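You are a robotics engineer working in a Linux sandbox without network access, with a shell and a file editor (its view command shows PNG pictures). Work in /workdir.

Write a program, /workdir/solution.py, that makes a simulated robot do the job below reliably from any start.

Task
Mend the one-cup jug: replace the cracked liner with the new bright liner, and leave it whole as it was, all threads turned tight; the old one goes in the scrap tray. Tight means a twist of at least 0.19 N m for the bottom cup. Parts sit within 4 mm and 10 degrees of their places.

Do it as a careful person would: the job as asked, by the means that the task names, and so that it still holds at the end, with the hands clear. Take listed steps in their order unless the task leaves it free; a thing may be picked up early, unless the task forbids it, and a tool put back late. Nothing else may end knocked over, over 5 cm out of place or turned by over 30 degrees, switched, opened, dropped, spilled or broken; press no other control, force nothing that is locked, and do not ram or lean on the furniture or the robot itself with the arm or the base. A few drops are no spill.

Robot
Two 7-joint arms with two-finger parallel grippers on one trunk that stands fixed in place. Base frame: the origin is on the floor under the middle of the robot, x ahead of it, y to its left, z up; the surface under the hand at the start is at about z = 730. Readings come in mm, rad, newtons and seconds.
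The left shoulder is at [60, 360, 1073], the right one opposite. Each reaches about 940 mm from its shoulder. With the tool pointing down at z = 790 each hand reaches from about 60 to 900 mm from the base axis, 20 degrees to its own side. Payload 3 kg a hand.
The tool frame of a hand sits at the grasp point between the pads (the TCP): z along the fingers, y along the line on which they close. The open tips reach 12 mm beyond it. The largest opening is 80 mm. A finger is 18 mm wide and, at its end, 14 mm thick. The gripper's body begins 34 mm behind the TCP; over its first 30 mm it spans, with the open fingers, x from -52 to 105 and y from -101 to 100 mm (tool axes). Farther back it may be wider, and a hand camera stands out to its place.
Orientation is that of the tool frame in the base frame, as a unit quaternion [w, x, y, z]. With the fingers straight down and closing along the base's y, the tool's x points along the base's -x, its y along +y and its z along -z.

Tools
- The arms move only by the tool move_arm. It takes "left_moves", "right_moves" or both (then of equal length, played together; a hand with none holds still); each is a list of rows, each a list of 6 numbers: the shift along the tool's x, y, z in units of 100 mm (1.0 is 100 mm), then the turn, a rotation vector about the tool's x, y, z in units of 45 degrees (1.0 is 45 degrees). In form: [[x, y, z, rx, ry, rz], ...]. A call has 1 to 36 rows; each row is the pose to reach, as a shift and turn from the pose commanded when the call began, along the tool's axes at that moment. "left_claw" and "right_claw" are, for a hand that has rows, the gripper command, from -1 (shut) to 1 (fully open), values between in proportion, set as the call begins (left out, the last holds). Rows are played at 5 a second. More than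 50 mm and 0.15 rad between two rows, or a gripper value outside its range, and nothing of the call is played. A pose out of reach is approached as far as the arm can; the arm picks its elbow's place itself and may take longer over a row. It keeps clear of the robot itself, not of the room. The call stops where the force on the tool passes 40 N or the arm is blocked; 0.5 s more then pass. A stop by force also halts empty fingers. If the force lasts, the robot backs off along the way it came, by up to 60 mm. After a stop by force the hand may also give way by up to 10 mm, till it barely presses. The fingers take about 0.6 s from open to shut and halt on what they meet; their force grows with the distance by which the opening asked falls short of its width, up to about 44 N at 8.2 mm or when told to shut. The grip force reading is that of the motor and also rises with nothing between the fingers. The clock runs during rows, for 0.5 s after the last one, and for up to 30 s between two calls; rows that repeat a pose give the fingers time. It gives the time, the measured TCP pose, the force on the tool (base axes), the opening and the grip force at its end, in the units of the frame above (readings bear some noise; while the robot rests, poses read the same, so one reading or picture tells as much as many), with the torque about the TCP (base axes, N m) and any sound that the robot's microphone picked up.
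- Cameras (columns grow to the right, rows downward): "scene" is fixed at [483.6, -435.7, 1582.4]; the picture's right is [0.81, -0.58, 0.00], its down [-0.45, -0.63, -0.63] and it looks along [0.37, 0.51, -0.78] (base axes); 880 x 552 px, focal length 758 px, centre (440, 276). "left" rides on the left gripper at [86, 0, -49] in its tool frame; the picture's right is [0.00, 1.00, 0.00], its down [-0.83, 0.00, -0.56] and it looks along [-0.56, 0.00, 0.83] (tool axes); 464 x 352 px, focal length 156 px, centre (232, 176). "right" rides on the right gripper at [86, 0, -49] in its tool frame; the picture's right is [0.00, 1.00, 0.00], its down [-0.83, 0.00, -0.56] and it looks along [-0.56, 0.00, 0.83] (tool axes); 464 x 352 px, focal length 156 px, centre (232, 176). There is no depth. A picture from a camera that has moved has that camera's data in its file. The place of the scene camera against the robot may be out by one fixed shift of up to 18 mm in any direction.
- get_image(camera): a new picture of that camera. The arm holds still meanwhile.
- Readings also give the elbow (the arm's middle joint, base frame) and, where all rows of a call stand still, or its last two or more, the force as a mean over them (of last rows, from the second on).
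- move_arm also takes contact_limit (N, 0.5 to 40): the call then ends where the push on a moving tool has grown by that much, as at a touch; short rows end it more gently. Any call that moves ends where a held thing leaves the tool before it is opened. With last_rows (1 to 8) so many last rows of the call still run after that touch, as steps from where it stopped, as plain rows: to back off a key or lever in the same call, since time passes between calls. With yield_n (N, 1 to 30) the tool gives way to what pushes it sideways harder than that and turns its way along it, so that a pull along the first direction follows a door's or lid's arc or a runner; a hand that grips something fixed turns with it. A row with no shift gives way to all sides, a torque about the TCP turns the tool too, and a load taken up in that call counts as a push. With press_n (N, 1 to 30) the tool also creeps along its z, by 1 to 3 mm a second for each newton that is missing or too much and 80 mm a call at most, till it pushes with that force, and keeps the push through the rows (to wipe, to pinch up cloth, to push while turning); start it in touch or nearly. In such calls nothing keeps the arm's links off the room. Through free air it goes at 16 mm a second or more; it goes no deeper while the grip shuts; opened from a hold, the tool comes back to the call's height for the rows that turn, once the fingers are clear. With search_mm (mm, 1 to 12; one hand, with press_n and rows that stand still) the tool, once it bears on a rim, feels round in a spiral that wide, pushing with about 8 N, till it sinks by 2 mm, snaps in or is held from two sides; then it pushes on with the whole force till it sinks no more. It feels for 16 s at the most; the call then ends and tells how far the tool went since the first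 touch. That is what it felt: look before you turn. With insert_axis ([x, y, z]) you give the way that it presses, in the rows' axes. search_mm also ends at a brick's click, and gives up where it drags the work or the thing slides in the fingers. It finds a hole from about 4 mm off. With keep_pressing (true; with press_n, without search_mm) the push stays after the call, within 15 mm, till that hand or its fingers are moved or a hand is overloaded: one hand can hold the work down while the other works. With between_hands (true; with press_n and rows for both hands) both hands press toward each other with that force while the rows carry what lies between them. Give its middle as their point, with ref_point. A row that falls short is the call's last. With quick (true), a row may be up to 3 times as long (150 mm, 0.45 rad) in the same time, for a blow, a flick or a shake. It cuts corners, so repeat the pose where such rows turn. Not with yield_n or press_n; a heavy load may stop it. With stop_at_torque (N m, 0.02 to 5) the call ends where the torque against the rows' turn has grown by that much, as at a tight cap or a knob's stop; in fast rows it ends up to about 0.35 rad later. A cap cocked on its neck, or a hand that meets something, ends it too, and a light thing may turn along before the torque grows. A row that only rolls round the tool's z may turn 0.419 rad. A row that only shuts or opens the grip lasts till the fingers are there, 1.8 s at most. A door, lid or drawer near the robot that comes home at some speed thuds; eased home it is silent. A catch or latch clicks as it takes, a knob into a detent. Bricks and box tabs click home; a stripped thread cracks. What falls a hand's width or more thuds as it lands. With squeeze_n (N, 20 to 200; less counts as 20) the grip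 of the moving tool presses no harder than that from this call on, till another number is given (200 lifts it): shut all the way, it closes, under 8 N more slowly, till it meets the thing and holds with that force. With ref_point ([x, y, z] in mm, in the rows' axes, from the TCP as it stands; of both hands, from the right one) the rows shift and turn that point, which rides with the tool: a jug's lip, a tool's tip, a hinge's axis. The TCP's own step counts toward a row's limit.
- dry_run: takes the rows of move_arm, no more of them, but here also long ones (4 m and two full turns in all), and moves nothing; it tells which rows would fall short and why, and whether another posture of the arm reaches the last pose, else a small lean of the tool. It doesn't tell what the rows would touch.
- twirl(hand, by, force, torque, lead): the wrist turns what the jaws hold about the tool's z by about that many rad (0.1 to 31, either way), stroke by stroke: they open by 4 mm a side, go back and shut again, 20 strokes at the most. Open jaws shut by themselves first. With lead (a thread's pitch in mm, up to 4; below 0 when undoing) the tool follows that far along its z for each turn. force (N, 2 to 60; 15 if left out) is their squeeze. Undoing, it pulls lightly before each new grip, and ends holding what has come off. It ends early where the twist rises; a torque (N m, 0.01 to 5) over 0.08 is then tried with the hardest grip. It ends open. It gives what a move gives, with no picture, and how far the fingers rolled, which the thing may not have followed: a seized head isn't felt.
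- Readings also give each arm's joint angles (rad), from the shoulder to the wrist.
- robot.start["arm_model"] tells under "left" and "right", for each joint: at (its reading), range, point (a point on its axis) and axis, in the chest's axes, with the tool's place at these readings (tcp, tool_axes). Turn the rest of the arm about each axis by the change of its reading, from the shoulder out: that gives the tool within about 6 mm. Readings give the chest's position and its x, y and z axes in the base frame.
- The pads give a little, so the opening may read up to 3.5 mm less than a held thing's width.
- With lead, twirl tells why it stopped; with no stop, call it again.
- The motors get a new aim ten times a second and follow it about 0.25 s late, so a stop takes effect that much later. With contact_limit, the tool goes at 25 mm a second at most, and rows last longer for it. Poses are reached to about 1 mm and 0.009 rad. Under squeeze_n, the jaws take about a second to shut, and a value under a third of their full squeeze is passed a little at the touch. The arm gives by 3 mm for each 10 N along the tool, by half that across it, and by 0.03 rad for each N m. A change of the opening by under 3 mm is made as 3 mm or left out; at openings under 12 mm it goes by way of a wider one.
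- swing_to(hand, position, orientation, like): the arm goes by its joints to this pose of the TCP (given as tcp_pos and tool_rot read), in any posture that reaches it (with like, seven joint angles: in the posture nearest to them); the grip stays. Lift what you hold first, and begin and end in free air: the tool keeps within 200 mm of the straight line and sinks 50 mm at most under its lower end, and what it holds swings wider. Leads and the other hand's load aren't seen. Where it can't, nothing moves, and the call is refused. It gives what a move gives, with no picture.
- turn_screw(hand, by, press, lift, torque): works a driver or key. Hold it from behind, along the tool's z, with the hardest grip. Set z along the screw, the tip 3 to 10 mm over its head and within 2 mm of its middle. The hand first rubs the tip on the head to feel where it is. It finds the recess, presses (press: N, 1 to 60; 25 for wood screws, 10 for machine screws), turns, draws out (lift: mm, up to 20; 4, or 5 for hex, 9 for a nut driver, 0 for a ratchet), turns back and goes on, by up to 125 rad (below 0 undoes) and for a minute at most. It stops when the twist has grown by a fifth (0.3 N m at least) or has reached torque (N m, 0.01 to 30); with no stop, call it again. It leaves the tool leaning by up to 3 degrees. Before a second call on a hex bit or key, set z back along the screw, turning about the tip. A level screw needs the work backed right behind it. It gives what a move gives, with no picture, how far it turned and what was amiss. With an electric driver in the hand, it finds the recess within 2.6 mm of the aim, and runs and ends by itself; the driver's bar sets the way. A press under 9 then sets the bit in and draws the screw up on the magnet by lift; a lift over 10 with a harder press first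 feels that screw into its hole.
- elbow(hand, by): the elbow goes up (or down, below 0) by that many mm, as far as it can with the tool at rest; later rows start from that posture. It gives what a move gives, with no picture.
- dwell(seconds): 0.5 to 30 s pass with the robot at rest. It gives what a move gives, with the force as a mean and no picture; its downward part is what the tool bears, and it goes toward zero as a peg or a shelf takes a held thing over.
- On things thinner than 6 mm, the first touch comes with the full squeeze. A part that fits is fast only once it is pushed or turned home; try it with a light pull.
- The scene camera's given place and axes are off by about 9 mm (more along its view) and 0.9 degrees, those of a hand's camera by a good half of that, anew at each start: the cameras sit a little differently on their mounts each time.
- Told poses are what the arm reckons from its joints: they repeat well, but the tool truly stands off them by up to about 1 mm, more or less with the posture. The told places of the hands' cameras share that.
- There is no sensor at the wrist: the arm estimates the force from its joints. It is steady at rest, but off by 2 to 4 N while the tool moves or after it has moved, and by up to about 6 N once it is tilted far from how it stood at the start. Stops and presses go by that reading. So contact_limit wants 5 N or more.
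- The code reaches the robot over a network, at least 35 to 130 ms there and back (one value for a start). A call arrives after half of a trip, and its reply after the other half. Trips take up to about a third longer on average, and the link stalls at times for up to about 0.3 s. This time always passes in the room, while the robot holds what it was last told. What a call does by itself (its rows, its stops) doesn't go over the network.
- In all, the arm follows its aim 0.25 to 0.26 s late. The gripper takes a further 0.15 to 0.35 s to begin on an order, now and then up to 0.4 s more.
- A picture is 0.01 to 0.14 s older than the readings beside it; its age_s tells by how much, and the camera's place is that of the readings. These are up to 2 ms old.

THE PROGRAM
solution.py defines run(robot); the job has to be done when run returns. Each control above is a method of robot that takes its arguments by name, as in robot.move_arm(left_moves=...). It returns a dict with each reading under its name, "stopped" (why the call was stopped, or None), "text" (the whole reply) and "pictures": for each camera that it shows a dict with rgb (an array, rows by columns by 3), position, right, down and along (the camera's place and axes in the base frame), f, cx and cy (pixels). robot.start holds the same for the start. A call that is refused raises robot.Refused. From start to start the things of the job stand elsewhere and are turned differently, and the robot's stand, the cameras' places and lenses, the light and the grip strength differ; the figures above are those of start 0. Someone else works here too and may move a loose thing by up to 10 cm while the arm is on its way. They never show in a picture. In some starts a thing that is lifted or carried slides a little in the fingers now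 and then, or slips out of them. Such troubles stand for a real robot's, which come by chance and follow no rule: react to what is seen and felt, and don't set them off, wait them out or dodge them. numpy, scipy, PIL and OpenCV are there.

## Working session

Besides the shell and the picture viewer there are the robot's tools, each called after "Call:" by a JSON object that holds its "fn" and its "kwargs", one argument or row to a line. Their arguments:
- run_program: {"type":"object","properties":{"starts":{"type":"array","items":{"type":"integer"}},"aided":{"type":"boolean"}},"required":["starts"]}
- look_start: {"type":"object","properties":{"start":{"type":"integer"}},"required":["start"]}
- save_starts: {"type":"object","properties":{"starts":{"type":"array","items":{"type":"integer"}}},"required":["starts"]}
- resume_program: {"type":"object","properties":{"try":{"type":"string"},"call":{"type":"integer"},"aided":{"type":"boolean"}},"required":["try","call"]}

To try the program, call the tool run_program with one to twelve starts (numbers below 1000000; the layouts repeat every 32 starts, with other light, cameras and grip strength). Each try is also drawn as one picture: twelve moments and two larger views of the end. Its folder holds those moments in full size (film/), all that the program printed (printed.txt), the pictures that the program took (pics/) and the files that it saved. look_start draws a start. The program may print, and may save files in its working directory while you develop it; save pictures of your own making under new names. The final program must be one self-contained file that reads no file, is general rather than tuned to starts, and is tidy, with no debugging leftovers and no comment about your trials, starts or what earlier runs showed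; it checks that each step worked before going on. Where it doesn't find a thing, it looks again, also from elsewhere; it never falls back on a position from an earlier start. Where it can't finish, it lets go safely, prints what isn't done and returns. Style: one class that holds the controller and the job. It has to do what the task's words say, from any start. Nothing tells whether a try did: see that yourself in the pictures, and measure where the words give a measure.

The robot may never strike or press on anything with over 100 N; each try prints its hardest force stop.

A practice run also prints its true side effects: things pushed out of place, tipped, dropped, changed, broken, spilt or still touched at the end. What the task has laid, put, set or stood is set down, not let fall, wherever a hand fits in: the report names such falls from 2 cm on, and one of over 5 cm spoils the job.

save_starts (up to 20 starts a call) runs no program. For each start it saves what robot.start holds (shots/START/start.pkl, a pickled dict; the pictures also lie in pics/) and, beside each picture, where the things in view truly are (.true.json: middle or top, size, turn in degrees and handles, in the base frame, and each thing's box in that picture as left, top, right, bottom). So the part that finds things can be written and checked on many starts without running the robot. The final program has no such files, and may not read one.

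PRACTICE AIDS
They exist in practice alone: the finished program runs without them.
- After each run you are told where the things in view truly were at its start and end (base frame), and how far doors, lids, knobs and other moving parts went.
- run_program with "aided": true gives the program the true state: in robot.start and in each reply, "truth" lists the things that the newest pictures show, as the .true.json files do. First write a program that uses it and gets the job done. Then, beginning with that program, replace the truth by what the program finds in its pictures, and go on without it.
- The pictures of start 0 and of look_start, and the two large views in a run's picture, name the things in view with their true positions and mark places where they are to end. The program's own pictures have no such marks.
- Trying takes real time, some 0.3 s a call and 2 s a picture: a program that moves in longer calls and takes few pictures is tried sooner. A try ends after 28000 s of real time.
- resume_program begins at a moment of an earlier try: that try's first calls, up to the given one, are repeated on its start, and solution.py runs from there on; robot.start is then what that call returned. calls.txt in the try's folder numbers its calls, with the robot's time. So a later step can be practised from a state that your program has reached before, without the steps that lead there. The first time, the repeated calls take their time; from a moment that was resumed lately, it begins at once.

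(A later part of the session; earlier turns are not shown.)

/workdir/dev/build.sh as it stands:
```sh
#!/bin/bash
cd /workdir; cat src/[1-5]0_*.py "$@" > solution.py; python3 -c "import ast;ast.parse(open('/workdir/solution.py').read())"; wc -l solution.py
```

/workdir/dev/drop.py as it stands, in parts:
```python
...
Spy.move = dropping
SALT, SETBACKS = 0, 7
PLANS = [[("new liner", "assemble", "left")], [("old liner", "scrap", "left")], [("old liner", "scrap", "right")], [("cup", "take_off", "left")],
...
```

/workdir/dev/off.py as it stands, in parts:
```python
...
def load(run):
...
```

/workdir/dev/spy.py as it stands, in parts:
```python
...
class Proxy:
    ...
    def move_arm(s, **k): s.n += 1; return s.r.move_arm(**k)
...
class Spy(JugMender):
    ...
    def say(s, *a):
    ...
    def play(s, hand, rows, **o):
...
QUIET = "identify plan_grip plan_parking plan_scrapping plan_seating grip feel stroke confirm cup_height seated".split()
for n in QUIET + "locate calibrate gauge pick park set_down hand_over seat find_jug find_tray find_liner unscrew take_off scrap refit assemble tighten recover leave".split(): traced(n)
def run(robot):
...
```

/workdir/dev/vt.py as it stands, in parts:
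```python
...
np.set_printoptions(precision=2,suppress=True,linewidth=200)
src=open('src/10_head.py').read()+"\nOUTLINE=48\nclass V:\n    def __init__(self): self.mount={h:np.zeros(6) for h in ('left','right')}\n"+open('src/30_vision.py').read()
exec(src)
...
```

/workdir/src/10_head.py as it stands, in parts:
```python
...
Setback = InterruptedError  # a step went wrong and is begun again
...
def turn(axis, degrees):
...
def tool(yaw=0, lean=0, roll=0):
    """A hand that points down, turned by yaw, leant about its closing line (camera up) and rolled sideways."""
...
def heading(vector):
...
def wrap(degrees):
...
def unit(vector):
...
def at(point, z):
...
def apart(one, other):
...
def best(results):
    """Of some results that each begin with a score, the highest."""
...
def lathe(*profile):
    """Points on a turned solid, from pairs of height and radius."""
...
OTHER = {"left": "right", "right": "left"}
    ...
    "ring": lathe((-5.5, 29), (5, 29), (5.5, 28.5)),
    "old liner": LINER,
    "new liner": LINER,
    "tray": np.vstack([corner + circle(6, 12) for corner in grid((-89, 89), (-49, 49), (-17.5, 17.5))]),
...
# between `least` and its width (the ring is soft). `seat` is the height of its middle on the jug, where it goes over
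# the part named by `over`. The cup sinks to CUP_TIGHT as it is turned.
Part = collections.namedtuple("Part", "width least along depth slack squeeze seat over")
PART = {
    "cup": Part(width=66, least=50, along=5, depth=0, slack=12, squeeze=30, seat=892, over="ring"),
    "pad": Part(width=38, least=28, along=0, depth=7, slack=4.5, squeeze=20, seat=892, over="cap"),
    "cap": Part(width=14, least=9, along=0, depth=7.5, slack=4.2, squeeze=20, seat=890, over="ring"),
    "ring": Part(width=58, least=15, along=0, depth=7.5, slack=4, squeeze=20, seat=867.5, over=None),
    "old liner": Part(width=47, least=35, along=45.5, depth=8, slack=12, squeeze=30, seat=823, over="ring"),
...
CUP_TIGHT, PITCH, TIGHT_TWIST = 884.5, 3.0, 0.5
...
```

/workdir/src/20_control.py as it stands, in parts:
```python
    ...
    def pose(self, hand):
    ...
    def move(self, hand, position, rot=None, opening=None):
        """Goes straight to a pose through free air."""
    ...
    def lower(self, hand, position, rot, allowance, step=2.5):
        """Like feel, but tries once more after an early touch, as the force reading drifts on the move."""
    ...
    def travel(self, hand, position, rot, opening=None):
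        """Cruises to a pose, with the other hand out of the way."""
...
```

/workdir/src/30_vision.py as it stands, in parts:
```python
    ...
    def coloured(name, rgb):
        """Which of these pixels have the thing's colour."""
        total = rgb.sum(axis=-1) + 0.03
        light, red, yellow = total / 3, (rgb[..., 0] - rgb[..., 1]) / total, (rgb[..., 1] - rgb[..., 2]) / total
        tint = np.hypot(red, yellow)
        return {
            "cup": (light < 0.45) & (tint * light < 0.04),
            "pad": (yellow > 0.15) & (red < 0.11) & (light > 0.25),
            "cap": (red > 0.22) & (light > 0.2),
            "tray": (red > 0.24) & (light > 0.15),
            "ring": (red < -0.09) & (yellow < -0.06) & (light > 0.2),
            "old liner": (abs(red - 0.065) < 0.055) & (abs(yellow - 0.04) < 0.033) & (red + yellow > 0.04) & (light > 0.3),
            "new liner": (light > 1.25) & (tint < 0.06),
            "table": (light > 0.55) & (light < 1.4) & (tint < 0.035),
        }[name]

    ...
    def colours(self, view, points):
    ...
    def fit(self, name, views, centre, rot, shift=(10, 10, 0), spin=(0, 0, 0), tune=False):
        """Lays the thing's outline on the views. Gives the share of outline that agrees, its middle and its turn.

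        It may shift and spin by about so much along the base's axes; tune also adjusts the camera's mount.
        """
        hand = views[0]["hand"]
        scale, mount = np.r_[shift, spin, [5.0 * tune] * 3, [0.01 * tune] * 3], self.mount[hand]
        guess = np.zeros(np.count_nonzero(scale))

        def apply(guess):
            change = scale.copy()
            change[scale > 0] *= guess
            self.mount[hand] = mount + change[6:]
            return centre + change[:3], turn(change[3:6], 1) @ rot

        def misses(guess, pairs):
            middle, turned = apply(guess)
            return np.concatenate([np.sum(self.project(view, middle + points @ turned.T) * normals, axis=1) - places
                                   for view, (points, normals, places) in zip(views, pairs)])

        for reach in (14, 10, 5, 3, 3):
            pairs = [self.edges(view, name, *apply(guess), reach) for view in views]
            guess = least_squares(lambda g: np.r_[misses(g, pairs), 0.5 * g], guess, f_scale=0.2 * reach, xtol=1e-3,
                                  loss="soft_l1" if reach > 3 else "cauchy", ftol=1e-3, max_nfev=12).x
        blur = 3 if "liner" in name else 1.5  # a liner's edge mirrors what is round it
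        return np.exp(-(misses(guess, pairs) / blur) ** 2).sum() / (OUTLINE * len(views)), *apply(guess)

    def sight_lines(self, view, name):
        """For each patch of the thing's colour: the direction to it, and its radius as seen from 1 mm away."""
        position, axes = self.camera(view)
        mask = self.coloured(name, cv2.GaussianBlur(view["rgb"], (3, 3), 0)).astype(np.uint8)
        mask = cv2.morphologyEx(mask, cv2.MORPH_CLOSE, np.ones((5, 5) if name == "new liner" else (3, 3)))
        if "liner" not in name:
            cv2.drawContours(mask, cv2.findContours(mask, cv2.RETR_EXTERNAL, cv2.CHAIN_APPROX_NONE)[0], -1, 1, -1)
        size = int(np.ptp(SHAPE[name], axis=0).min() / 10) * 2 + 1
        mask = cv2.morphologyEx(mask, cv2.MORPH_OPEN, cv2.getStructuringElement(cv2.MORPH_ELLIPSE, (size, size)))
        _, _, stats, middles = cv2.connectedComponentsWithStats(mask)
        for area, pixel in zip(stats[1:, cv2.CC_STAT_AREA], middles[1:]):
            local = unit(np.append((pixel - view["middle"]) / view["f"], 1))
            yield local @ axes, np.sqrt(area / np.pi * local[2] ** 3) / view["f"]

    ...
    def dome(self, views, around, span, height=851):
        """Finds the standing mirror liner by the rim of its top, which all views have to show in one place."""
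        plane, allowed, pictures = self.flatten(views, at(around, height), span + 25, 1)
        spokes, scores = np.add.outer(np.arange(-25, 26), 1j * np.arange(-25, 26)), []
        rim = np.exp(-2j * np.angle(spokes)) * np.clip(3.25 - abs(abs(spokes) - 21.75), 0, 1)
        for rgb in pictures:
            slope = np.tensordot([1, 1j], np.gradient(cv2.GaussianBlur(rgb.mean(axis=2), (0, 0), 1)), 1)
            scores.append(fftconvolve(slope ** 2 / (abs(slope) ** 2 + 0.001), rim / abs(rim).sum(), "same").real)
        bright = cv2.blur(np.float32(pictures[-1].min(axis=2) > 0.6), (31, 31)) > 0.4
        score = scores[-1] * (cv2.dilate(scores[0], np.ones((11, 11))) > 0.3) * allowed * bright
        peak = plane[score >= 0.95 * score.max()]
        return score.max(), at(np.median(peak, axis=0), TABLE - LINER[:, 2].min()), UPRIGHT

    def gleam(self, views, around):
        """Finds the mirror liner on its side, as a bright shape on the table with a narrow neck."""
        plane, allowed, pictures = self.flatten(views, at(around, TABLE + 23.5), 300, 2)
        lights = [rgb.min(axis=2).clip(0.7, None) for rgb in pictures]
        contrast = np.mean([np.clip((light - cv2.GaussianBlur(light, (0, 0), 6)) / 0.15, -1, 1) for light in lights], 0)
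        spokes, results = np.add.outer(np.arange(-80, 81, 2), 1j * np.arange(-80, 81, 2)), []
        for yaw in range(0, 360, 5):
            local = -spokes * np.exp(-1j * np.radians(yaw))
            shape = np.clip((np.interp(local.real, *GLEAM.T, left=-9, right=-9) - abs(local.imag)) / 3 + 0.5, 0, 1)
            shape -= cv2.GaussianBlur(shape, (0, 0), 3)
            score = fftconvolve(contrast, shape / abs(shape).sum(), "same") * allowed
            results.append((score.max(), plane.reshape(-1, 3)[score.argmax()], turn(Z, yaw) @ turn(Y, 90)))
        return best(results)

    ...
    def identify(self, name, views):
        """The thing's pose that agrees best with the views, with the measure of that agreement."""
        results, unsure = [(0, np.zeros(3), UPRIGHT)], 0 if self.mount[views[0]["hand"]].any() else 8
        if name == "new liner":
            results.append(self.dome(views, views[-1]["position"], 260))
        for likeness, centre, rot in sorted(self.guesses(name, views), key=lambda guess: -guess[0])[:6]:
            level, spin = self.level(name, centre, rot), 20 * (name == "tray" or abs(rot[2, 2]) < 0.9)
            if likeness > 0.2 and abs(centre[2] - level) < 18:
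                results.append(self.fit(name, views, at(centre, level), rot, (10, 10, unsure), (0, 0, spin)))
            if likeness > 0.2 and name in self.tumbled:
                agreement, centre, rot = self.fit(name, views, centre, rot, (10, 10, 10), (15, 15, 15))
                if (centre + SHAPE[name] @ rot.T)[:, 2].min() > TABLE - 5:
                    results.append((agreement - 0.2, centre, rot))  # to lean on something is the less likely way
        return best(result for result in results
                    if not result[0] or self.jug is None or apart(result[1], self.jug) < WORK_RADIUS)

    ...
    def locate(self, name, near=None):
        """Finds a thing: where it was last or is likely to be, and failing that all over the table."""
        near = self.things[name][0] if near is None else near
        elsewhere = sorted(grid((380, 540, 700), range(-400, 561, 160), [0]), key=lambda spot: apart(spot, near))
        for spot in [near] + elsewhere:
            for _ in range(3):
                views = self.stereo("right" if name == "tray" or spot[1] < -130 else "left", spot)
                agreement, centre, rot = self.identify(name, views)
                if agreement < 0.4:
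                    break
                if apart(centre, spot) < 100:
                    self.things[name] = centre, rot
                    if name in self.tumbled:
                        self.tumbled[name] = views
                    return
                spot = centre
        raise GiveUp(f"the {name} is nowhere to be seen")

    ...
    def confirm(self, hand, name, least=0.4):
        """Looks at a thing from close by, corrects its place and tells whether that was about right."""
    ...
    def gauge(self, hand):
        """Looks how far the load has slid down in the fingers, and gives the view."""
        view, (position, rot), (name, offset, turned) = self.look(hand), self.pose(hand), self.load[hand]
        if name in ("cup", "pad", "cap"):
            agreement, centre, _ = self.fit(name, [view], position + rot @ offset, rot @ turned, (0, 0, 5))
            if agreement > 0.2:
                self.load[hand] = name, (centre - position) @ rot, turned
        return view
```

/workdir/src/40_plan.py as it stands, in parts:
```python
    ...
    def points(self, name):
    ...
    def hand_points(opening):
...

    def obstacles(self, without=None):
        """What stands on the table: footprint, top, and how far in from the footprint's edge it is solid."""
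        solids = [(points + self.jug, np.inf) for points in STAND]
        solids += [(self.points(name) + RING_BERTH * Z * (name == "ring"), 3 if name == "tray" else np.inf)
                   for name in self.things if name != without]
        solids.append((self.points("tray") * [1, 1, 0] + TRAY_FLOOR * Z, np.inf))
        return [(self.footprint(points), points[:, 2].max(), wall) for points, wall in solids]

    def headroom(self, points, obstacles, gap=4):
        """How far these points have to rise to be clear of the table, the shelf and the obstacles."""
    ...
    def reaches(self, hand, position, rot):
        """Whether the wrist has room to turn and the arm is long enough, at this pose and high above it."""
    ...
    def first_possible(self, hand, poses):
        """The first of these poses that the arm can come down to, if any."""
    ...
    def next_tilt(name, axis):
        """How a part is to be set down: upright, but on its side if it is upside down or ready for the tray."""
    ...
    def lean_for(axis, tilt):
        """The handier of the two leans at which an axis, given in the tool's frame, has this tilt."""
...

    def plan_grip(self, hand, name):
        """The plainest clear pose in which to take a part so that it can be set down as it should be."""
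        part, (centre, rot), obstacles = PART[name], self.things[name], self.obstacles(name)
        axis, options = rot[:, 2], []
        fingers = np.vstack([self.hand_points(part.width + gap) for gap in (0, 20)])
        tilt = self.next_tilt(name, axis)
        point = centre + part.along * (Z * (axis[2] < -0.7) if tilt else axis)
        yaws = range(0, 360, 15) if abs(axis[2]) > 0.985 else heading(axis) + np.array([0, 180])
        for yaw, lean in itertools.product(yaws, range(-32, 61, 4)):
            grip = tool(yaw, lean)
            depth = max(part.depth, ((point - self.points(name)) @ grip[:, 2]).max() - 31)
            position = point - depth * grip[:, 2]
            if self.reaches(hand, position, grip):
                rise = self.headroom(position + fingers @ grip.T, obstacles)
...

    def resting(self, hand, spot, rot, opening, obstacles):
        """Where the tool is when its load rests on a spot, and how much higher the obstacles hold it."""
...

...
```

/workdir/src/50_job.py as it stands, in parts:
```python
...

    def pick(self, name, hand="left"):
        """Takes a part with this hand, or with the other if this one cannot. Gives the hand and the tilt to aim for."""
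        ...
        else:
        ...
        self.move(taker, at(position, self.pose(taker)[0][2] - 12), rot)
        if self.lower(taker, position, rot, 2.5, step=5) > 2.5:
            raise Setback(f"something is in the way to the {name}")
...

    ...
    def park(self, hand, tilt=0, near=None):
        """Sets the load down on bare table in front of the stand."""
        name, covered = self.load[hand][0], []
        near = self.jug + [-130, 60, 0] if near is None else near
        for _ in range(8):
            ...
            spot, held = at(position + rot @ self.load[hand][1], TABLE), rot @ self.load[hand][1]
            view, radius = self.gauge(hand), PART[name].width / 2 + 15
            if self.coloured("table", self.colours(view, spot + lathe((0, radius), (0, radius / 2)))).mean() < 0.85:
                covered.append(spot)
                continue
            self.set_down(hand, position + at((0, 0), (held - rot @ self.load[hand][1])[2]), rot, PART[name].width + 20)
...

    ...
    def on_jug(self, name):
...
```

```bash
cd /workdir; python3 - <<'EOF'
def sub(f, a, b, n=1):
    s = open(f).read(); assert s.count(a) >= 1, (f, a); open(f, 'w').write(s.replace(a, b, n))
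H,C,V,P,J=['src/'+f for f in ('10_head.py','20_control.py','30_vision.py','40_plan.py','50_job.py')]
sub(V,'''        bright = cv2.blur(np.float32(pictures[-1].min(axis=2) > 0.6), (31, 31)) > 0.4
        score = scores[-1] * (cv2.dilate(scores[0], np.ones((11, 11))) > 0.3) * allowed * bright
''','''        allowed &= cv2.blur(np.float32(self.coloured("cup", pictures[-1])), (31, 31)) < 0.8
        score = scores[-1] * (cv2.dilate(scores[0], np.ones((11, 11))) > 0.3) * allowed
''')
sub(V,'fftconvolve(contrast, shape / abs(shape).sum(), "same")','fftconvolve(contrast, 1.2 * shape / abs(shape).sum(), "same")')
sub(V,'''        results, unsure = [(0, np.zeros(3), UPRIGHT)], 0 if self.mount[views[0]["hand"]].any() else 8
        if name == "new liner":
            results.append(self.dome(views, views[-1]["position"], 260))
''','''        if name == "new liner":
            standing = self.dome(views, views[-1]["position"], 260)
            return best([standing, self.gleam(views, views[-1]["position"])]) if name in self.tumbled else standing
        results, unsure = [(0, np.zeros(3), UPRIGHT)], 0 if self.mount[views[0]["hand"]].any() else 8
''')
sub(V,'''            "new liner": (light > 1.25) & (tint < 0.06),
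''','')
sub(V,'np.ones((5, 5) if name == "new liner" else (3, 3)))\n        if "liner" not in name:','np.ones((3, 3)))\n        if name != "old liner":')
sub(V,'blur = 3 if "liner" in name else 1.5  # a liner\'s edge mirrors what is round it','blur = 3 if name == "old liner" else 1.5  # its edge mirrors what is round it')
sub(V,'''                if agreement < 0.4:
                    break
''','''                if agreement < 0.4:
                    if name in self.things and name != "tray":
                        self.tumbled[name] = []
                    break
''')
sub(V,'''        if name in ("cup", "pad", "cap"):
            agreement, centre, _''','''        if name in ("cup", "pad", "cap") and (rot @ turned)[2, 2] > 0.97:
            agreement, centre, _''')
sub(V,'if agreement > 0.2:\n                self.load','if agreement > 0.3:\n                self.load')
# parts
s=open(H).read()
s=s.replace('squeeze seat over")','squeeze seat over aside")')
for n,a in (('"cup"',200),('"pad"',70),('"cap"',-10),('"ring"',0),('"old liner"',-60),('"new liner"',130)):
    i=s.index('    '+n+': Part('); j=s.index('),\n',i); s=s[:j]+f', aside={a}'+s[j:]
s=s.replace("# the part named by `over`. The cup sinks to CUP_TIGHT as it is turned.","# the part named by `over`. It is parked so far `aside` of the jug. The cup sinks to CUP_TIGHT as it is turned.")
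open(H,'w').write(s)
# planning
s=open(P).read(); i=s.index('    def plan_grip'); j=s.index('    def resting')
s=s[:i]+'''    def plan_grip(self, hand, name, without=None):
        """The plainest clear pose in which to take a part so that it can be set down as it should be."""
        part, (centre, rot), obstacles = PART[name], self.things[name], self.obstacles(name, without)
        axis, options = rot[:, 2], []
        fingers = np.vstack([self.hand_points(part.width + gap) for gap in (0, 20)])
        tilt, lying = self.next_tilt(name, axis), abs(axis[2]) < 0.985
        point = centre + part.along * (Z * (axis[2] < -0.7) if tilt else axis)
        yaws = heading(axis) + np.array([0, 180]) if lying else range(0, 360, 15)
        rolls = (-20, -10, 0, 10, 20) if lying else [0]
        slides = [slide for slide in range(-90, 46, 15) if abs((point - centre) @ axis + slide) < 50]
        for yaw, lean, roll, slide in itertools.product(yaws, range(-32, 61, 4), rolls,
                                                        slides if lying and "liner" in name else [0]):
            grip = turn(axis, roll) @ tool(yaw, lean)
            depth = max(part.depth, ((point + slide * axis - self.points(name)) @ grip[:, 2]).max() - 31)
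            position = point + slide * axis - depth * grip[:, 2]
            if self.reaches(hand, position, grip):
                rise = self.headroom(position + fingers @ grip.T, obstacles)
                awkward = max(abs(self.lean_for(axis @ grip, tilt) - 13) - 41, 0)
                if depth - part.depth + rise <= part.slack:
                    cost = 40 * awkward + 10 * (rise + abs(roll) + abs(slide)) + 6 * abs(lean) + abs(wrap(yaw))
                    options.append((cost, position + rise * Z, grip))
        return self.first_possible(hand, (option[1:] for option in sorted(options, key=lambda option: option[0])))

'''+s[j:]
open(P,'w').write(s)
sub(P,'def obstacles(self, without=None):','def obstacles(self, *without):')
sub(P,'for name in self.things if name != without]','for name in self.things if name not in without]')
s=open(J).read(); i=s.index('    def pick('); j=s.index('        if self.lower(taker, position, rot, 2.5')
s=s[:i]+'''    def make_room(self, name):
        """Sets farther away a loose part that keeps the hands from this one."""
        centre = self.things[name][0]
        for other in sorted(PART.keys() & self.things.keys() - {name}, key=lambda one: apart(self.things[one][0], centre)):
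            if not self.on_jug(other) and any(self.plan_grip(hand, name, other) for hand in OTHER):
                near = centre + 200 * unit(at(self.things[other][0] - centre, 0))
                return self.park(*self.pick(other, insist=False), near)
        raise Setback(f"no hand can get at the {name}")

    def pick(self, name, hand="left", insist=True):
        """Takes a part with this hand, or with the other if this one cannot. Gives the hand and the tilt to aim for."""
        part = PART[name]
        for _ in range(5):
            plans = ((one, self.plan_grip(one, name)) for one in (hand, OTHER[hand]))
            taker, plan = next((option for option in plans if option[1]), (None, None))
            if not plan and insist:
                self.make_room(name)
                continue
            if not plan:
                break
            (position, rot), expected, top = plan, self.things[name][0], self.points(name)[:, 2].max()
            hover = max(top + 38 - 100 * min(rot[2, 0], 0), position[2] + 26)  # higher where the lean lowers the camera
            self.travel(taker, at(position, hover), rot, part.width + 20)
            if self.confirm(taker, name):
                return self.take(taker, name, position + self.things[name][0] - expected, rot)
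        raise Setback(f"the {name} cannot be taken")

    def take(self, hand, name, position, rot):
        centre, turned = self.things[name]
        self.move(hand, at(position, self.points(name)[:, 2].max() + 26), rot)
'''+s[j:].replace('taker','hand')
open(J,'w').write(s)
sub(J,"near = self.jug + [-130, 60, 0] if near is None else near","near = self.jug + [-150, PART[name].aside, 0] if near is None else near")
sub(J,'''            view, radius = self.gauge(hand), PART[name].width / 2 + 15
            if self.coloured("table", self.colours(view, spot + lathe((0, radius), (0, radius / 2)))).mean() < 0.85:
''','''            view, radius = self.gauge(hand), PART[name].width / 2 + 15
            bare = self.coloured("table", self.colours(view, spot + lathe((0, radius), (0, radius / 2)))).mean()
            if bare < 0.85 and rot[2, 2] < -0.9:  # a hand that leans far hides the spot
''')
EOF
sed -n '/def take(/,/def release/p' src/50_job.py; sed -i 's/SALT, SETBACKS = 0, 7/SALT, SETBACKS = 0, 6/' dev/drop.py; sed -i 's/"locate calibrate gauge pick/"make_room locate calibrate gauge pick/' dev/spy.py; python3 dev/t14.py | tail -2
```

```text
    def take(self, hand, name, position, rot):
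        centre, turned = self.things[name]
        self.move(hand, at(position, self.points(name)[:, 2].max() + 26), rot)
        if self.lower(hand, position, rot, 2.5, step=5) > 2.5:
            raise Setback(f"something is in the way to the {name}")
        if not self.grip(hand, name):
            self.move(hand, position + 1.5 * Z, rot)
            if not self.grip(hand, name):
                raise Setback(f"the fingers did not close on the {name}")
        del self.things[name]
        self.tumbled.pop(name, None)
        self.load[hand] = name, (centre - self.pose(hand)[0]) @ rot * [1, 0, 1], rot.T @ turned
        return hand, self.next_tilt(name, turned[:, 2])

    def release(self, hand, opening):
 | 0.50 4 40 d0.21 | 0.54 4 40 d0.19 | 0.45 9 45 d0.24 | 0.47 3 45 d0.17 | 0.43 14 45 d0.10 | 0.45 4 45 d0.18 | 0.60 8 45 d0.23 | 0.66 5 40 d0.25 | 0.22 409 -80 d0.00 | 0.13 317 90 d-0.00 | 0.39 437 90 d-0.00 | 0.35 420 90 d0.03 | 0.59 9 45 d0.04 | 0.37 341 90 d0.17 | 0.66 8 40 d0.10 | 0.57 1 45 d0.33
75 [0.43 0.2  0.  ] [0.67 3.36 0.35] [0.27 0.28 0.29 0.29 0.29 0.29 0.32 0.35] 35 [0.51 0.14] [0.66 2.24]
```

```bash
cd /workdir; cat > dev/drop.py <<'EOF'
# test harness: lets go of chosen parts in mid-carry
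import os
_move = Spy.move
def dropping(s, hand, position, rot=None, opening=None):
    if not hasattr(s, "drops"):
        seed = int(abs(s.robot.start["left_tcp_pos"][0] * 10)) + SALT; s.rng = np.random.default_rng(seed); s.setbacks = SETBACKS
        s.drops = list(PLANS[nth() % len(PLANS)]); print("plan", s.drops)
    if hand in s.load:
        p = s.pose(hand)[0]; key = (s.load[hand][0], s.stack[0].split()[0], hand, "up" if position[2] - p[2] > 15 and apart(p, position) < 5 else "over" if apart(p, position) > 60 else "")
        if key in s.drops:
            s.drops.remove(key); _move(s, hand, p + s.rng.uniform(0.6 if key[3] == "up" else 0.1, 1.0) * (position - p))
            s.say("DROP", key, s.pose(hand)[0])
            for claw in (1, -1): s.state = s.robot.move_arm(**{hand + "_moves": [[0] * 6] * 3, hand + "_claw": claw})
            s.play(hand, np.zeros((1, 6)))
    return _move(s, hand, position, rot, opening)
Spy.move = dropping
def nth():
    for k in range(999):
        try: os.mkdir(f"/workdir/dev/ctr/{k}"); return k
        except FileExistsError: pass
        except OSError: return int(np.random.randint(999))
SALT, SETBACKS = 0, 5
L, R, A, T = "left", "right", "assemble", "take_off"
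PLANS = [[("new liner", A, L, "over")], [("old liner", "scrap", R, "over")], [("cup", A, L, "over")], [("cap", A, L, "over")], [("new liner", A, L, "over")],
         [("old liner", "scrap", L, "up"), ("cap", A, L, "up")], [("cup", T, L, "up"), ("pad", A, L, "up")], [("pad", T, L, "up"), ("cup", A, L, "up")], [("cap", T, L, "up"), ("new liner", A, L, "up")],
         [("pad", T, L, "over")], [("cap", T, L, "over")], [("new liner", A, L, "over")]]
EOF
ls dev/ctr | wc -l; rm -rf dev/ctr/*; dev/build.sh dev/spy.py dev/drop.py
```

```text
9
1137 solution.py
```

Call:
{"fn": "run_program", "kwargs": {
  "starts": [5,24,0,26,12,16,22,2,9,11,20,21],
  "aided": true
}}

```text
start 5: the program ran to its end; ended at 716 s after 509 calls; force stops 0; side effects: none; picture: runs/047_start5/film.png
truly, at the start (base frame, mm): one-cup jug middle [708.0, 10.0, 802.0], turned -90.0 degrees; bright liner middle [728.0, 177.0, 799.0], turned -113.0 degrees; bottom cup middle [708.0, 30.0, 885.0], turned -90.0 degrees; scrap top [793.0, -203.0, 734.0], turned -84.0 degrees; scrap tray middle [793.0, -203.0, 747.0], turned -84.0 degrees
truly, at the end (base frame, mm): one-cup jug middle [708.0, 9.0, 802.0], turned -90.0 degrees; bottom cup middle [708.0, 29.0, 885.0], turned -88.0 degrees; cracked liner middle [807.0, -202.0, 758.0], turned 5.0 degrees; scrap top [790.0, -204.0, 734.0], turned -84.0 degrees
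plan [('old liner', 'scrap', 'left', 'up'), ('cap', 'assemble', 'left', 'up')]
Setback: the old liner slipped out of the fingers.
Setback: the cap slipped out of the fingers.
Setback: the cap cannot be taken.
Setback: the cap cannot be taken.
Setback: the right hand fell short.
swing right
Setback: the cap cannot be taken.
The jug is mended.
rel yaw 2.0

start 24: the program ran to its end; ended at 275 s after 209 calls; force stops 0; side effects: rw guard on the floor; picture: runs/047_start24/film.png
truly, at the start (base frame, mm): one-cup jug middle [708.0, -41.0, 802.0], turned -90.0 degrees; bright liner middle [770.0, 168.0, 799.0], turned -170.0 degrees; bottom cup middle [708.0, -20.0, 885.0], turned -90.0 degrees; scrap top [611.0, -282.0, 734.0], turned -70.0 degrees; scrap tray middle [611.0, -282.0, 747.0], turned -70.0 degrees; leaflet middle [974.0, -63.0, 973.0], turned -91.0 degrees
truly, at the end (base frame, mm): one-cup jug middle [717.0, -39.0, 802.0], turned -62.0 degrees; bright liner middle [770.0, 168.0, 799.0], turned -170.0 degrees; centring ring middle [707.0, -21.0, 868.0], turned -62.0 degrees; pressure pad middle [557.0, 25.0, 738.0], turned -61.0 degrees; bottom cup middle [558.0, 175.0, 764.0], turned 120.0 degrees; cracked liner middle [707.0, -21.0, 823.0], turned -62.0 degrees; scrap top [611.0, -282.0, 734.0], turned -70.0 degrees; scrap tray middle [611.0, -282.0, 747.0], turned -70.0 degrees; pump bellows middle [658.0, 425.0, 744.0], turned -90.0 degrees; pump spring middle [733.0, 420.0, 743.0], turned -90.0 degrees
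plan [('cap', 'take_off', 'left', 'over')]
Setback: the cap slipped out of the fingers.
Stopped: the cap is nowhere to be seen. Not done: take off the cap, lay the old liner in the tray, put the jug together, tighten the cup.
rel yaw 182.0

start 0: the program ran to its end; ended at 438 s after 357 calls; force stops 0; side effects: none; picture: runs/047_start0/film.png
truly, at the start (base frame, mm): one-cup jug middle [758.0, 59.0, 802.0], turned -90.0 degrees; bright liner middle [651.0, 187.0, 799.0], turned -21.0 degrees; bottom cup middle [758.0, 80.0, 885.0], turned -90.0 degrees; scrap top [793.0, -166.0, 734.0], turned -73.0 degrees
truly, at the end (base frame, mm): one-cup jug middle [767.0, 61.0, 802.0], turned -63.0 degrees; bright liner middle [651.0, 187.0, 799.0], turned -21.0 degrees; centring ring middle [758.0, 80.0, 868.0], turned -61.0 degrees; tip cap middle [758.0, 80.0, 890.0], turned -63.0 degrees; pressure pad middle [579.0, 125.0, 738.0], turned -62.0 degrees; bottom cup middle [594.0, 305.0, 764.0], turned 118.0 degrees; cracked liner middle [757.0, 80.0, 823.0], turned -63.0 degrees; scrap top [793.0, -166.0, 734.0], turned -73.0 degrees; pump bellows middle [708.0, 525.0, 744.0], turned -90.0 degrees
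plan [('cap', 'take_off', 'left', 'up'), ('new liner', 'assemble', 'left', 'up')]
Setback: the cap slipped out of the fingers.
Setback: the cap is not where it was.
Setback: the cap cannot be taken.
Setback: the cap cannot be taken.
Setback: the cap is not where it was.
Setback: the cap cannot be taken.
Setback: the cap cannot be taken.
Stopped: the cap cannot be taken. Not done: take off the cap, lay the old liner in the tray, put the jug together, tighten the cup.
rel yaw 181.0

start 26: the program ran to its end; ended at 499 s after 315 calls; force stops 0; side effects: none; picture: runs/047_start26/film.png
truly, at the start (base frame, mm): one-cup jug middle [708.0, 10.0, 802.0], turned -90.0 degrees; bright liner middle [778.0, 160.0, 799.0], turned -55.0 degrees; bottom cup middle [708.0, 30.0, 885.0], turned -90.0 degrees; scrap top [670.0, -175.0, 734.0], turned -79.0 degrees; pump bellows middle [658.0, 475.0, 744.0], turned -90.0 degrees; scrap tray middle [670.0, -175.0, 747.0], turned -79.0 degrees; pump spring middle [733.0, 470.0, 743.0], turned -90.0 degrees; leaflet middle [962.0, -7.0, 973.0], turned -90.0 degrees; press cap middle [813.0, 450.0, 737.0], turned -90.0 degrees
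truly, at the end (base frame, mm): one-cup jug middle [709.0, 9.0, 802.0], turned -90.0 degrees; bottom cup middle [709.0, 30.0, 885.0], turned -88.0 degrees; cracked liner middle [666.0, -178.0, 758.0], turned 10.0 degrees; scrap top [670.0, -175.0, 734.0], turned -79.0 degrees; pump bellows middle [658.0, 475.0, 744.0], turned -90.0 degrees; scrap tray middle [670.0, -175.0, 747.0], turned -79.0 degrees; pump spring middle [733.0, 470.0, 743.0], turned -90.0 degrees
plan [('pad', 'take_off', 'left', 'up'), ('cup', 'assemble', 'left', 'up')]
Setback: the pad slipped out of the fingers.
Setback: the cup slipped out of the fingers.
The jug is mended.
rel yaw 2.0

start 12: the program ran to its end; ended at 515 s after 418 calls; force stops 0; side effects: none; picture: runs/047_start12/film.png
truly, at the start (base frame, mm): one-cup jug middle [758.0, 60.0, 802.0], turned -90.0 degrees; bright liner middle [861.0, -8.0, 799.0], turned 165.0 degrees; bottom cup middle [758.0, 80.0, 885.0], turned -90.0 degrees; scrap top [620.0, -156.0, 734.0], turned -72.0 degrees; scrap tray middle [620.0, -156.0, 747.0], turned -72.0 degrees; pump bellows middle [708.0, 525.0, 744.0], turned -90.0 degrees; pump spring middle [783.0, 520.0, 743.0], turned -90.0 degrees
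truly, at the end (base frame, mm): one-cup jug middle [765.0, 62.0, 802.0], turned -65.0 degrees; bright liner middle [951.0, 33.0, 754.0], turned 7.0 degrees; centring ring middle [757.0, 81.0, 868.0], turned -62.0 degrees; tip cap middle [592.0, 51.0, 736.0], turned -62.0 degrees; pressure pad middle [608.0, 125.0, 738.0], turned -62.0 degrees; bottom cup middle [608.0, 276.0, 764.0], turned 121.0 degrees; cracked liner middle [613.0, -159.0, 758.0], turned 19.0 degrees; scrap top [620.0, -156.0, 734.0], turned -72.0 degrees; scrap tray middle [620.0, -156.0, 747.0], turned -72.0 degrees; pump bellows middle [708.0, 525.0, 744.0], turned -90.0 degrees
plan [('new liner', 'assemble', 'left', 'over')]
Setback: the new liner slipped out of the fingers.
Setback: the new liner slipped out of the fingers.
Setback: the new liner slipped out of the fingers.
Setback: the new liner slipped out of the fingers.
Setback: the fingers did not close on the new liner.
Stopped: the new liner is nowhere to be seen. Not done: put the jug together, tighten the cup.
rel yaw 186.0

start 16: the program ran to its end; ended at 491 s after 313 calls; force stops 0; side effects: none; picture: runs/047_start16/film.png
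truly, at the start (base frame, mm): one-cup jug middle [808.0, 110.0, 802.0], turned -90.0 degrees; bright liner middle [906.0, 242.0, 799.0], turned 45.0 degrees; bottom cup middle [808.0, 130.0, 885.0], turned -90.0 degrees; scrap top [773.0, -67.0, 734.0], turned -87.0 degrees; scrap tray middle [773.0, -67.0, 747.0], turned -87.0 degrees
truly, at the end (base frame, mm): one-cup jug middle [808.0, 110.0, 802.0], turned -91.0 degrees; bottom cup middle [808.0, 130.0, 885.0], turned -87.0 degrees; cracked liner middle [798.0, -62.0, 758.0], turned 3.0 degrees; scrap top [773.0, -67.0, 734.0], turned -87.0 degrees
plan [('cup', 'take_off', 'left', 'up'), ('pad', 'assemble', 'left', 'up')]
Setback: the cup slipped out of the fingers.
Setback: the pad slipped out of the fingers.
The jug is mended.
rel yaw 4.0

start 22: the program ran to its end; ended at 505 s after 325 calls; force stops 0; side effects: none; picture: runs/047_start22/film.png
truly, at the start (base frame, mm): one-cup jug middle [708.0, 109.0, 802.0], turned -90.0 degrees; bright liner middle [743.0, 411.0, 799.0], turned 122.0 degrees; bottom cup middle [708.0, 130.0, 885.0], turned -90.0 degrees; scrap top [691.0, -89.0, 734.0], turned -122.0 degrees; scrap tray middle [691.0, -89.0, 747.0], turned -122.0 degrees; leaflet middle [972.0, 80.0, 973.0], turned -89.0 degrees
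truly, at the end (base frame, mm): one-cup jug middle [708.0, 109.0, 802.0], turned -91.0 degrees; bottom cup middle [709.0, 129.0, 885.0], turned -89.0 degrees; cracked liner middle [694.0, -93.0, 758.0], turned -32.0 degrees; scrap top [691.0, -89.0, 734.0], turned -122.0 degrees
plan [('new liner', 'assemble', 'left', 'over')]
Setback: the new liner slipped out of the fingers.
The jug is mended.
rel yaw 2.0

start 2: the program ran to its end; ended at 501 s after 331 calls; force stops 0; side effects: none; picture: runs/047_start2/film.png
truly, at the start (base frame, mm): one-cup jug middle [758.0, 60.0, 802.0], turned -90.0 degrees; bright liner middle [659.0, 64.0, 799.0], turned -125.0 degrees; bottom cup middle [758.0, 80.0, 885.0], turned -90.0 degrees; scrap top [683.0, -136.0, 734.0], turned -125.0 degrees; scrap tray middle [683.0, -136.0, 747.0], turned -125.0 degrees
truly, at the end (base frame, mm): one-cup jug middle [759.0, 59.0, 802.0], turned -90.0 degrees; bottom cup middle [759.0, 79.0, 885.0], turned -86.0 degrees; cracked liner middle [691.0, -143.0, 758.0], turned -35.0 degrees; scrap top [683.0, -136.0, 734.0], turned -125.0 degrees; scrap tray middle [683.0, -136.0, 747.0], turned -125.0 degrees
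plan [('new liner', 'assemble', 'left', 'over')]
Setback: the new liner slipped out of the fingers.
The jug is mended.
rel yaw 4.0

start 9: the program ran to its end; ended at 464 s after 295 calls; force stops 0; side effects: none; picture: runs/047_start9/film.png
truly, at the start (base frame, mm): one-cup jug middle [758.0, 60.0, 802.0], turned -90.0 degrees; bright liner middle [829.0, 299.0, 799.0], turned -83.0 degrees; bottom cup middle [758.0, 80.0, 885.0], turned -90.0 degrees; scrap top [647.0, -170.0, 734.0], turned -121.0 degrees; scrap tray middle [647.0, -170.0, 747.0], turned -121.0 degrees
truly, at the end (base frame, mm): one-cup jug middle [759.0, 60.0, 802.0], turned -90.0 degrees; bottom cup middle [759.0, 80.0, 885.0], turned -87.0 degrees; cracked liner middle [645.0, -169.0, 758.0], turned -32.0 degrees; scrap tray middle [647.0, -170.0, 747.0], turned -121.0 degrees; pump bellows middle [708.0, 525.0, 744.0], turned -90.0 degrees
plan [('cap', 'assemble', 'left', 'over')]
Setback: the cap slipped out of the fingers.
The jug is mended.
rel yaw 3.0

start 11: the program ran to its end; ended at 448 s after 336 calls; force stops 0; side effects: rw cracked was dropped, not set down; picture: runs/047_start11/film.png
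truly, at the start (base frame, mm): one-cup jug middle [708.0, 110.0, 802.0], turned -90.0 degrees; bright liner middle [665.0, 284.0, 799.0], turned -60.0 degrees; bottom cup middle [708.0, 130.0, 885.0], turned -90.0 degrees; scrap top [715.0, -97.0, 734.0], turned -96.0 degrees; scrap tray middle [715.0, -97.0, 747.0], turned -96.0 degrees
truly, at the end (base frame, mm): one-cup jug middle [717.0, 112.0, 802.0], turned -63.0 degrees; bright liner middle [665.0, 284.0, 799.0], turned -60.0 degrees; centring ring middle [708.0, 130.0, 868.0], turned -62.0 degrees; tip cap middle [558.0, 100.0, 736.0], turned -59.0 degrees; pressure pad middle [558.0, 175.0, 738.0], turned -57.0 degrees; cracked liner middle [709.0, -95.0, 803.0], turned -63.0 degrees; scrap top [715.0, -97.0, 734.0], turned -96.0 degrees
plan [('old liner', 'scrap', 'right', 'over')]
Setback: the old liner slipped out of the fingers.
Setback: the old liner is not where it was.
Setback: the old liner is not where it was.
Setback: the old liner is not where it was.
Setback: the old liner is not where it was.
Setback: the old liner is not where it was.
Setback: the old liner is not where it was.
Stopped: the old liner is not where it was. Not done: lay the old liner in the tray, put the jug together, tighten the cup.
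rel yaw 184.0

start 20: the program ran to its end; ended at 522 s after 333 calls; force stops 0; side effects: none; picture: runs/047_start20/film.png
truly, at the start (base frame, mm): one-cup jug middle [758.0, 159.0, 802.0], turned -90.0 degrees; bright liner middle [746.0, 385.0, 799.0], turned -6.0 degrees; bottom cup middle [758.0, 180.0, 885.0], turned -90.0 degrees; scrap top [721.0, -20.0, 734.0], turned -100.0 degrees; scrap tray middle [721.0, -20.0, 747.0], turned -100.0 degrees
truly, at the end (base frame, mm): one-cup jug middle [758.0, 158.0, 802.0], turned -90.0 degrees; bottom cup middle [758.0, 179.0, 885.0], turned 144.0 degrees; cracked liner middle [731.0, -21.0, 758.0], turned -11.0 degrees; scrap top [721.0, -20.0, 734.0], turned -100.0 degrees
plan [('cup', 'assemble', 'left', 'over')]
Setback: the cup slipped out of the fingers.
The jug is mended.
rel yaw 234.0

start 21: the program ran to its end; ended at 1149 s after 830 calls; force stops 0; side effects: none; picture: runs/047_start21/film.png
truly, at the start (base frame, mm): one-cup jug middle [708.0, 9.0, 802.0], turned -90.0 degrees; bright liner middle [748.0, 255.0, 799.0], turned -93.0 degrees; bottom cup middle [708.0, 30.0, 885.0], turned -90.0 degrees; scrap top [597.0, -185.0, 734.0], turned -92.0 degrees; pump bellows middle [658.0, 475.0, 744.0], turned -90.0 degrees; scrap tray middle [597.0, -185.0, 747.0], turned -92.0 degrees; pump spring middle [733.0, 470.0, 743.0], turned -90.0 degrees; press cap middle [813.0, 450.0, 737.0], turned -90.0 degrees
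truly, at the end (base frame, mm): one-cup jug middle [717.0, 11.0, 802.0], turned -62.0 degrees; bright liner middle [708.0, 29.0, 823.0], turned -93.0 degrees; centring ring middle [708.0, 29.0, 868.0], turned -60.0 degrees; tip cap middle [708.0, 28.0, 890.0], turned -64.0 degrees; pressure pad middle [557.0, 75.0, 738.0], turned 130.0 degrees; bottom cup middle [558.0, 225.0, 764.0], turned 120.0 degrees; cracked liner middle [607.0, -184.0, 758.0], turned -1.0 degrees; scrap top [597.0, -185.0, 734.0], turned -92.0 degrees; scrap tray middle [597.0, -185.0, 747.0], turned -92.0 degrees; pump bellows middle [658.0, 475.0, 744.0], turned -90.0 degrees; pump spring middle [733.0, 470.0, 743.0], turned -90.0 degrees
plan [('pad', 'take_off', 'left', 'over')]
Setback: the pad slipped out of the fingers.
Setback: the pad does not go onto its seat.
swing left
Setback: the pad does not go onto its seat.
Setback: the pad does not go onto its seat.
Setback: the pad does not go onto its seat.
Setback: the pad does not go onto its seat.
Setback: the pad does not go onto its seat.
Stopped: the pad does not go onto its seat. Not done: put the jug together, tighten the cup.
rel yaw 182.0
```

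```bash
cd /workdir; ls; ls dev; wc -l src/*; cat dev/build.sh; cat src/10_head.py
```

```text
dev
pics
runs
shots
solution.py
src
start0
base.py
build.sh
c1.py
c2.py
c3.py
c4.py
col.py
ctr
db.py
dl.sh
drop.py
e1.py
e10.py
e11.py
e12.py
e13.py
e14.py
e15.py
e16.py
e17.py
e18.py
e2.py
e3.py
e4.py
e5.py
e6.py
e7.py
e8.py
e9.py
lay.py
lg.sh
mont.py
off.py
p1.py
res.py
show.py
spy.py
t1.py
t10.py
t11.py
t12.py
t13.py
t14.py
t2.py
t3.py
t4.py
t5.py
t6.py
t7.py
t8.py
t9.py
vt.py
  135 src/10_head.py
  124 src/20_control.py
  293 src/30_vision.py
  143 src/40_plan.py
  349 src/50_job.py
 1044 total
#!/bin/bash
cd /workdir; cat src/[1-5]0_*.py "$@" > solution.py; python3 -c "import ast;ast.parse(open('/workdir/solution.py').read())"; wc -l solution.py
"""Mend the one-cup jug.

The left hand takes off the bottom cup, the pressure pad and the tip cap, draws the cracked liner out through the
centring ring and passes it to the right hand, which lays it in the scrap tray. The left hand then puts in the
bright liner, refits the parts and turns the cup tight. A part that is moved or slips is looked for, stood up again
if need be, and the step is begun anew. Lengths are in mm and angles in degrees, in the base frame.
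"""
import collections
import contextlib
import itertools

import cv2
import numpy as np
from scipy.optimize import least_squares
from scipy.signal import fftconvolve
from scipy.spatial import ConvexHull
from scipy.spatial.transform import Rotation

Setback = InterruptedError  # a step went wrong and is begun again
GiveUp = RuntimeError       # the job cannot be finished

X, Y, Z = UPRIGHT = np.eye(3)
norm = np.linalg.norm


def turn(axis, degrees):
    return Rotation.from_rotvec(np.radians(degrees) * np.asarray(axis, float)).as_matrix()


def tool(yaw=0, lean=0, roll=0):
    """A hand that points down, turned by yaw, leant about its closing line (camera up) and rolled sideways."""
    return turn(Z, yaw) @ turn(Y, 180 + lean) @ turn(X, roll)


def heading(vector):
    return np.degrees(np.arctan2(vector[1], vector[0]))


def wrap(degrees):
    return (degrees + 180) % 360 - 180


def unit(vector):
    return vector / max(norm(vector), 1e-9)


def at(point, z):
    return np.array([point[0], point[1], z], float)


def apart(one, other):
    return norm(at(one, 0) - at(other, 0))


def best(results):
    """Of some results that each begin with a score, the highest."""
    return max(results, key=lambda result: result[0])


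def circle(radius, count=48):
    angle = np.linspace(0, 2 * np.pi, count, endpoint=False)
    return radius * np.c_[np.cos(angle), np.sin(angle), np.zeros(count)]


def lathe(*profile):
    """Points on a turned solid, from pairs of height and radius."""
    return np.vstack([circle(radius) + height * Z for height, radius in profile])


def grid(xs, ys, zs):
    return np.stack(np.meshgrid(xs, ys, zs, indexing="ij"), axis=-1).reshape(-1, 3).astype(float)


# The robot. Each wrist turns about equally far to both sides of its middle yaw.
OTHER = {"left": "right", "right": "left"}
SHOULDER = {"left": np.array([60, 360, 1073]), "right": np.array([60, -360, 1073])}
HOME = {"left": np.array([470, 340, 1060]), "right": np.array([470, -340, 1060])}
MIDDLE_YAW = {"left": -60, "right": 60}
EASY_POSTURE = [0, 0, 0, 2.1, 0, 1.1, 0]
FINGER = np.vstack([grid((-9, 0, 9), (0, thick / 2, thick), [z]) for z, thick in ((12, 14), (-8, 14), (-21, 22))])
PALM = np.vstack([grid((-20, 0, 20), np.linspace(-101, 101, 21), [-34]),
                  grid((-32, 32), np.linspace(-101, 101, 21), (-64, -100)),
                  grid((-52, -40), range(-40, 41, 20), (-43, -100)), grid((45, 60, 75, 90, 102), (-15, 0, 15), [-41]),
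                  circle(50, 16) - 110 * Z, circle(55, 16) - 210 * Z])

# The work place: heights, and the stand with the jug in it about the jug's axis. The leaflet's shelf is behind it.
TABLE, TRAY_FLOOR, LOOK_FROM = 730.0, 734.0, 1020.0
STAND = [grid((-62, 62), (-74, 74), [742]), lathe((828, 55)), lathe((862, 31)), grid((-38, 38), (-76, 0), [850])]
SHELF_BEHIND, SHELF_TOP, LEAFLET_SLOPE, WORK_RADIUS = 152, 840, 1.39, 400
BETWEEN_ARMS = np.array([520, -40, 0])
RING_BERTH = 1.7  # the finger tips keep so much higher over the ring, as they would take it along with a liner

# Outlines about each thing's middle, with the closed end along +z.
LINER = lathe((-69, 18.5), (-32, 23.5), (48, 23.5), (56, 19.5), (61, 8))
GLEAM = np.array([(-69, 13), (-56, 13), (-36, 19.5), (55, 19.5), (61, 8), (62, 2), (69, 2)])  # its bright middle
SHAPE = {
    "cup": lathe((-34.2, 33), (19, 33), (34.2, 25.5)),
    "pad": lathe((-8, 18), (-7, 19), (7, 19), (8, 18)),
    "cap": lathe((-6, 7), (5.3, 7), (6, 6.3)),
    "ring": lathe((-5.5, 29), (5, 29), (5.5, 28.5)),
    "old liner": LINER,
    "new liner": LINER,
    "tray": np.vstack([corner + circle(6, 12) for corner in grid((-89, 89), (-49, 49), (-17.5, 17.5))]),
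}

# A part is held at a point `along` its axis, `depth` beyond the TCP or up to `slack` more, and the fingers then read
# between `least` and its width (the ring is soft). `seat` is the height of its middle on the jug, where it goes over
# the part named by `over`. It is parked so far `aside` of the jug. The cup sinks to CUP_TIGHT as it is turned.
Part = collections.namedtuple("Part", "width least along depth slack squeeze seat over aside")
PART = {
    "cup": Part(width=66, least=50, along=5, depth=0, slack=12, squeeze=30, seat=892, over="ring", aside=200),
    "pad": Part(width=38, least=28, along=0, depth=7, slack=4.5, squeeze=20, seat=892, over="cap", aside=70),
    "cap": Part(width=14, least=9, along=0, depth=7.5, slack=4.2, squeeze=20, seat=890, over="ring", aside=-10),
    "ring": Part(width=58, least=15, along=0, depth=7.5, slack=4, squeeze=20, seat=867.5, over=None, aside=0),
    "old liner": Part(width=47, least=35, along=45.5, depth=8, slack=12, squeeze=30, seat=823, over="ring", aside=-60),
    "new liner": Part(width=47, least=35, along=45.5, depth=8, slack=12, squeeze=30, seat=823, over="ring", aside=130),
}
ASSEMBLY = ("ring", "new liner", "ring", "cap", "pad", "cup")  # the ring is checked again once the liner has passed
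CUP_TIGHT, PITCH, TIGHT_TWIST = 884.5, 3.0, 0.5
OUTLINE = 48  # points at which an outline is compared with a picture


class JugMender:
    """The controller and the job."""

    def __init__(self, robot):
        self.robot = robot
        self.state = robot.start
        self.mount = {hand: np.zeros(6) for hand in OTHER}  # how each camera sits off its told place and axes
        self.jug = None    # the jug's axis
        self.things = {}   # middle and turn of each thing that is not in a hand
        self.load = {}     # for a hand that holds a thing: its name, and its middle and turn in the tool's frame
        self.tumbled = {}  # things that may lie any way up, with the views in which they were found
        self.fitted = 0    # how many parts of the assembly are back in the jug
        self.setbacks = 0
```

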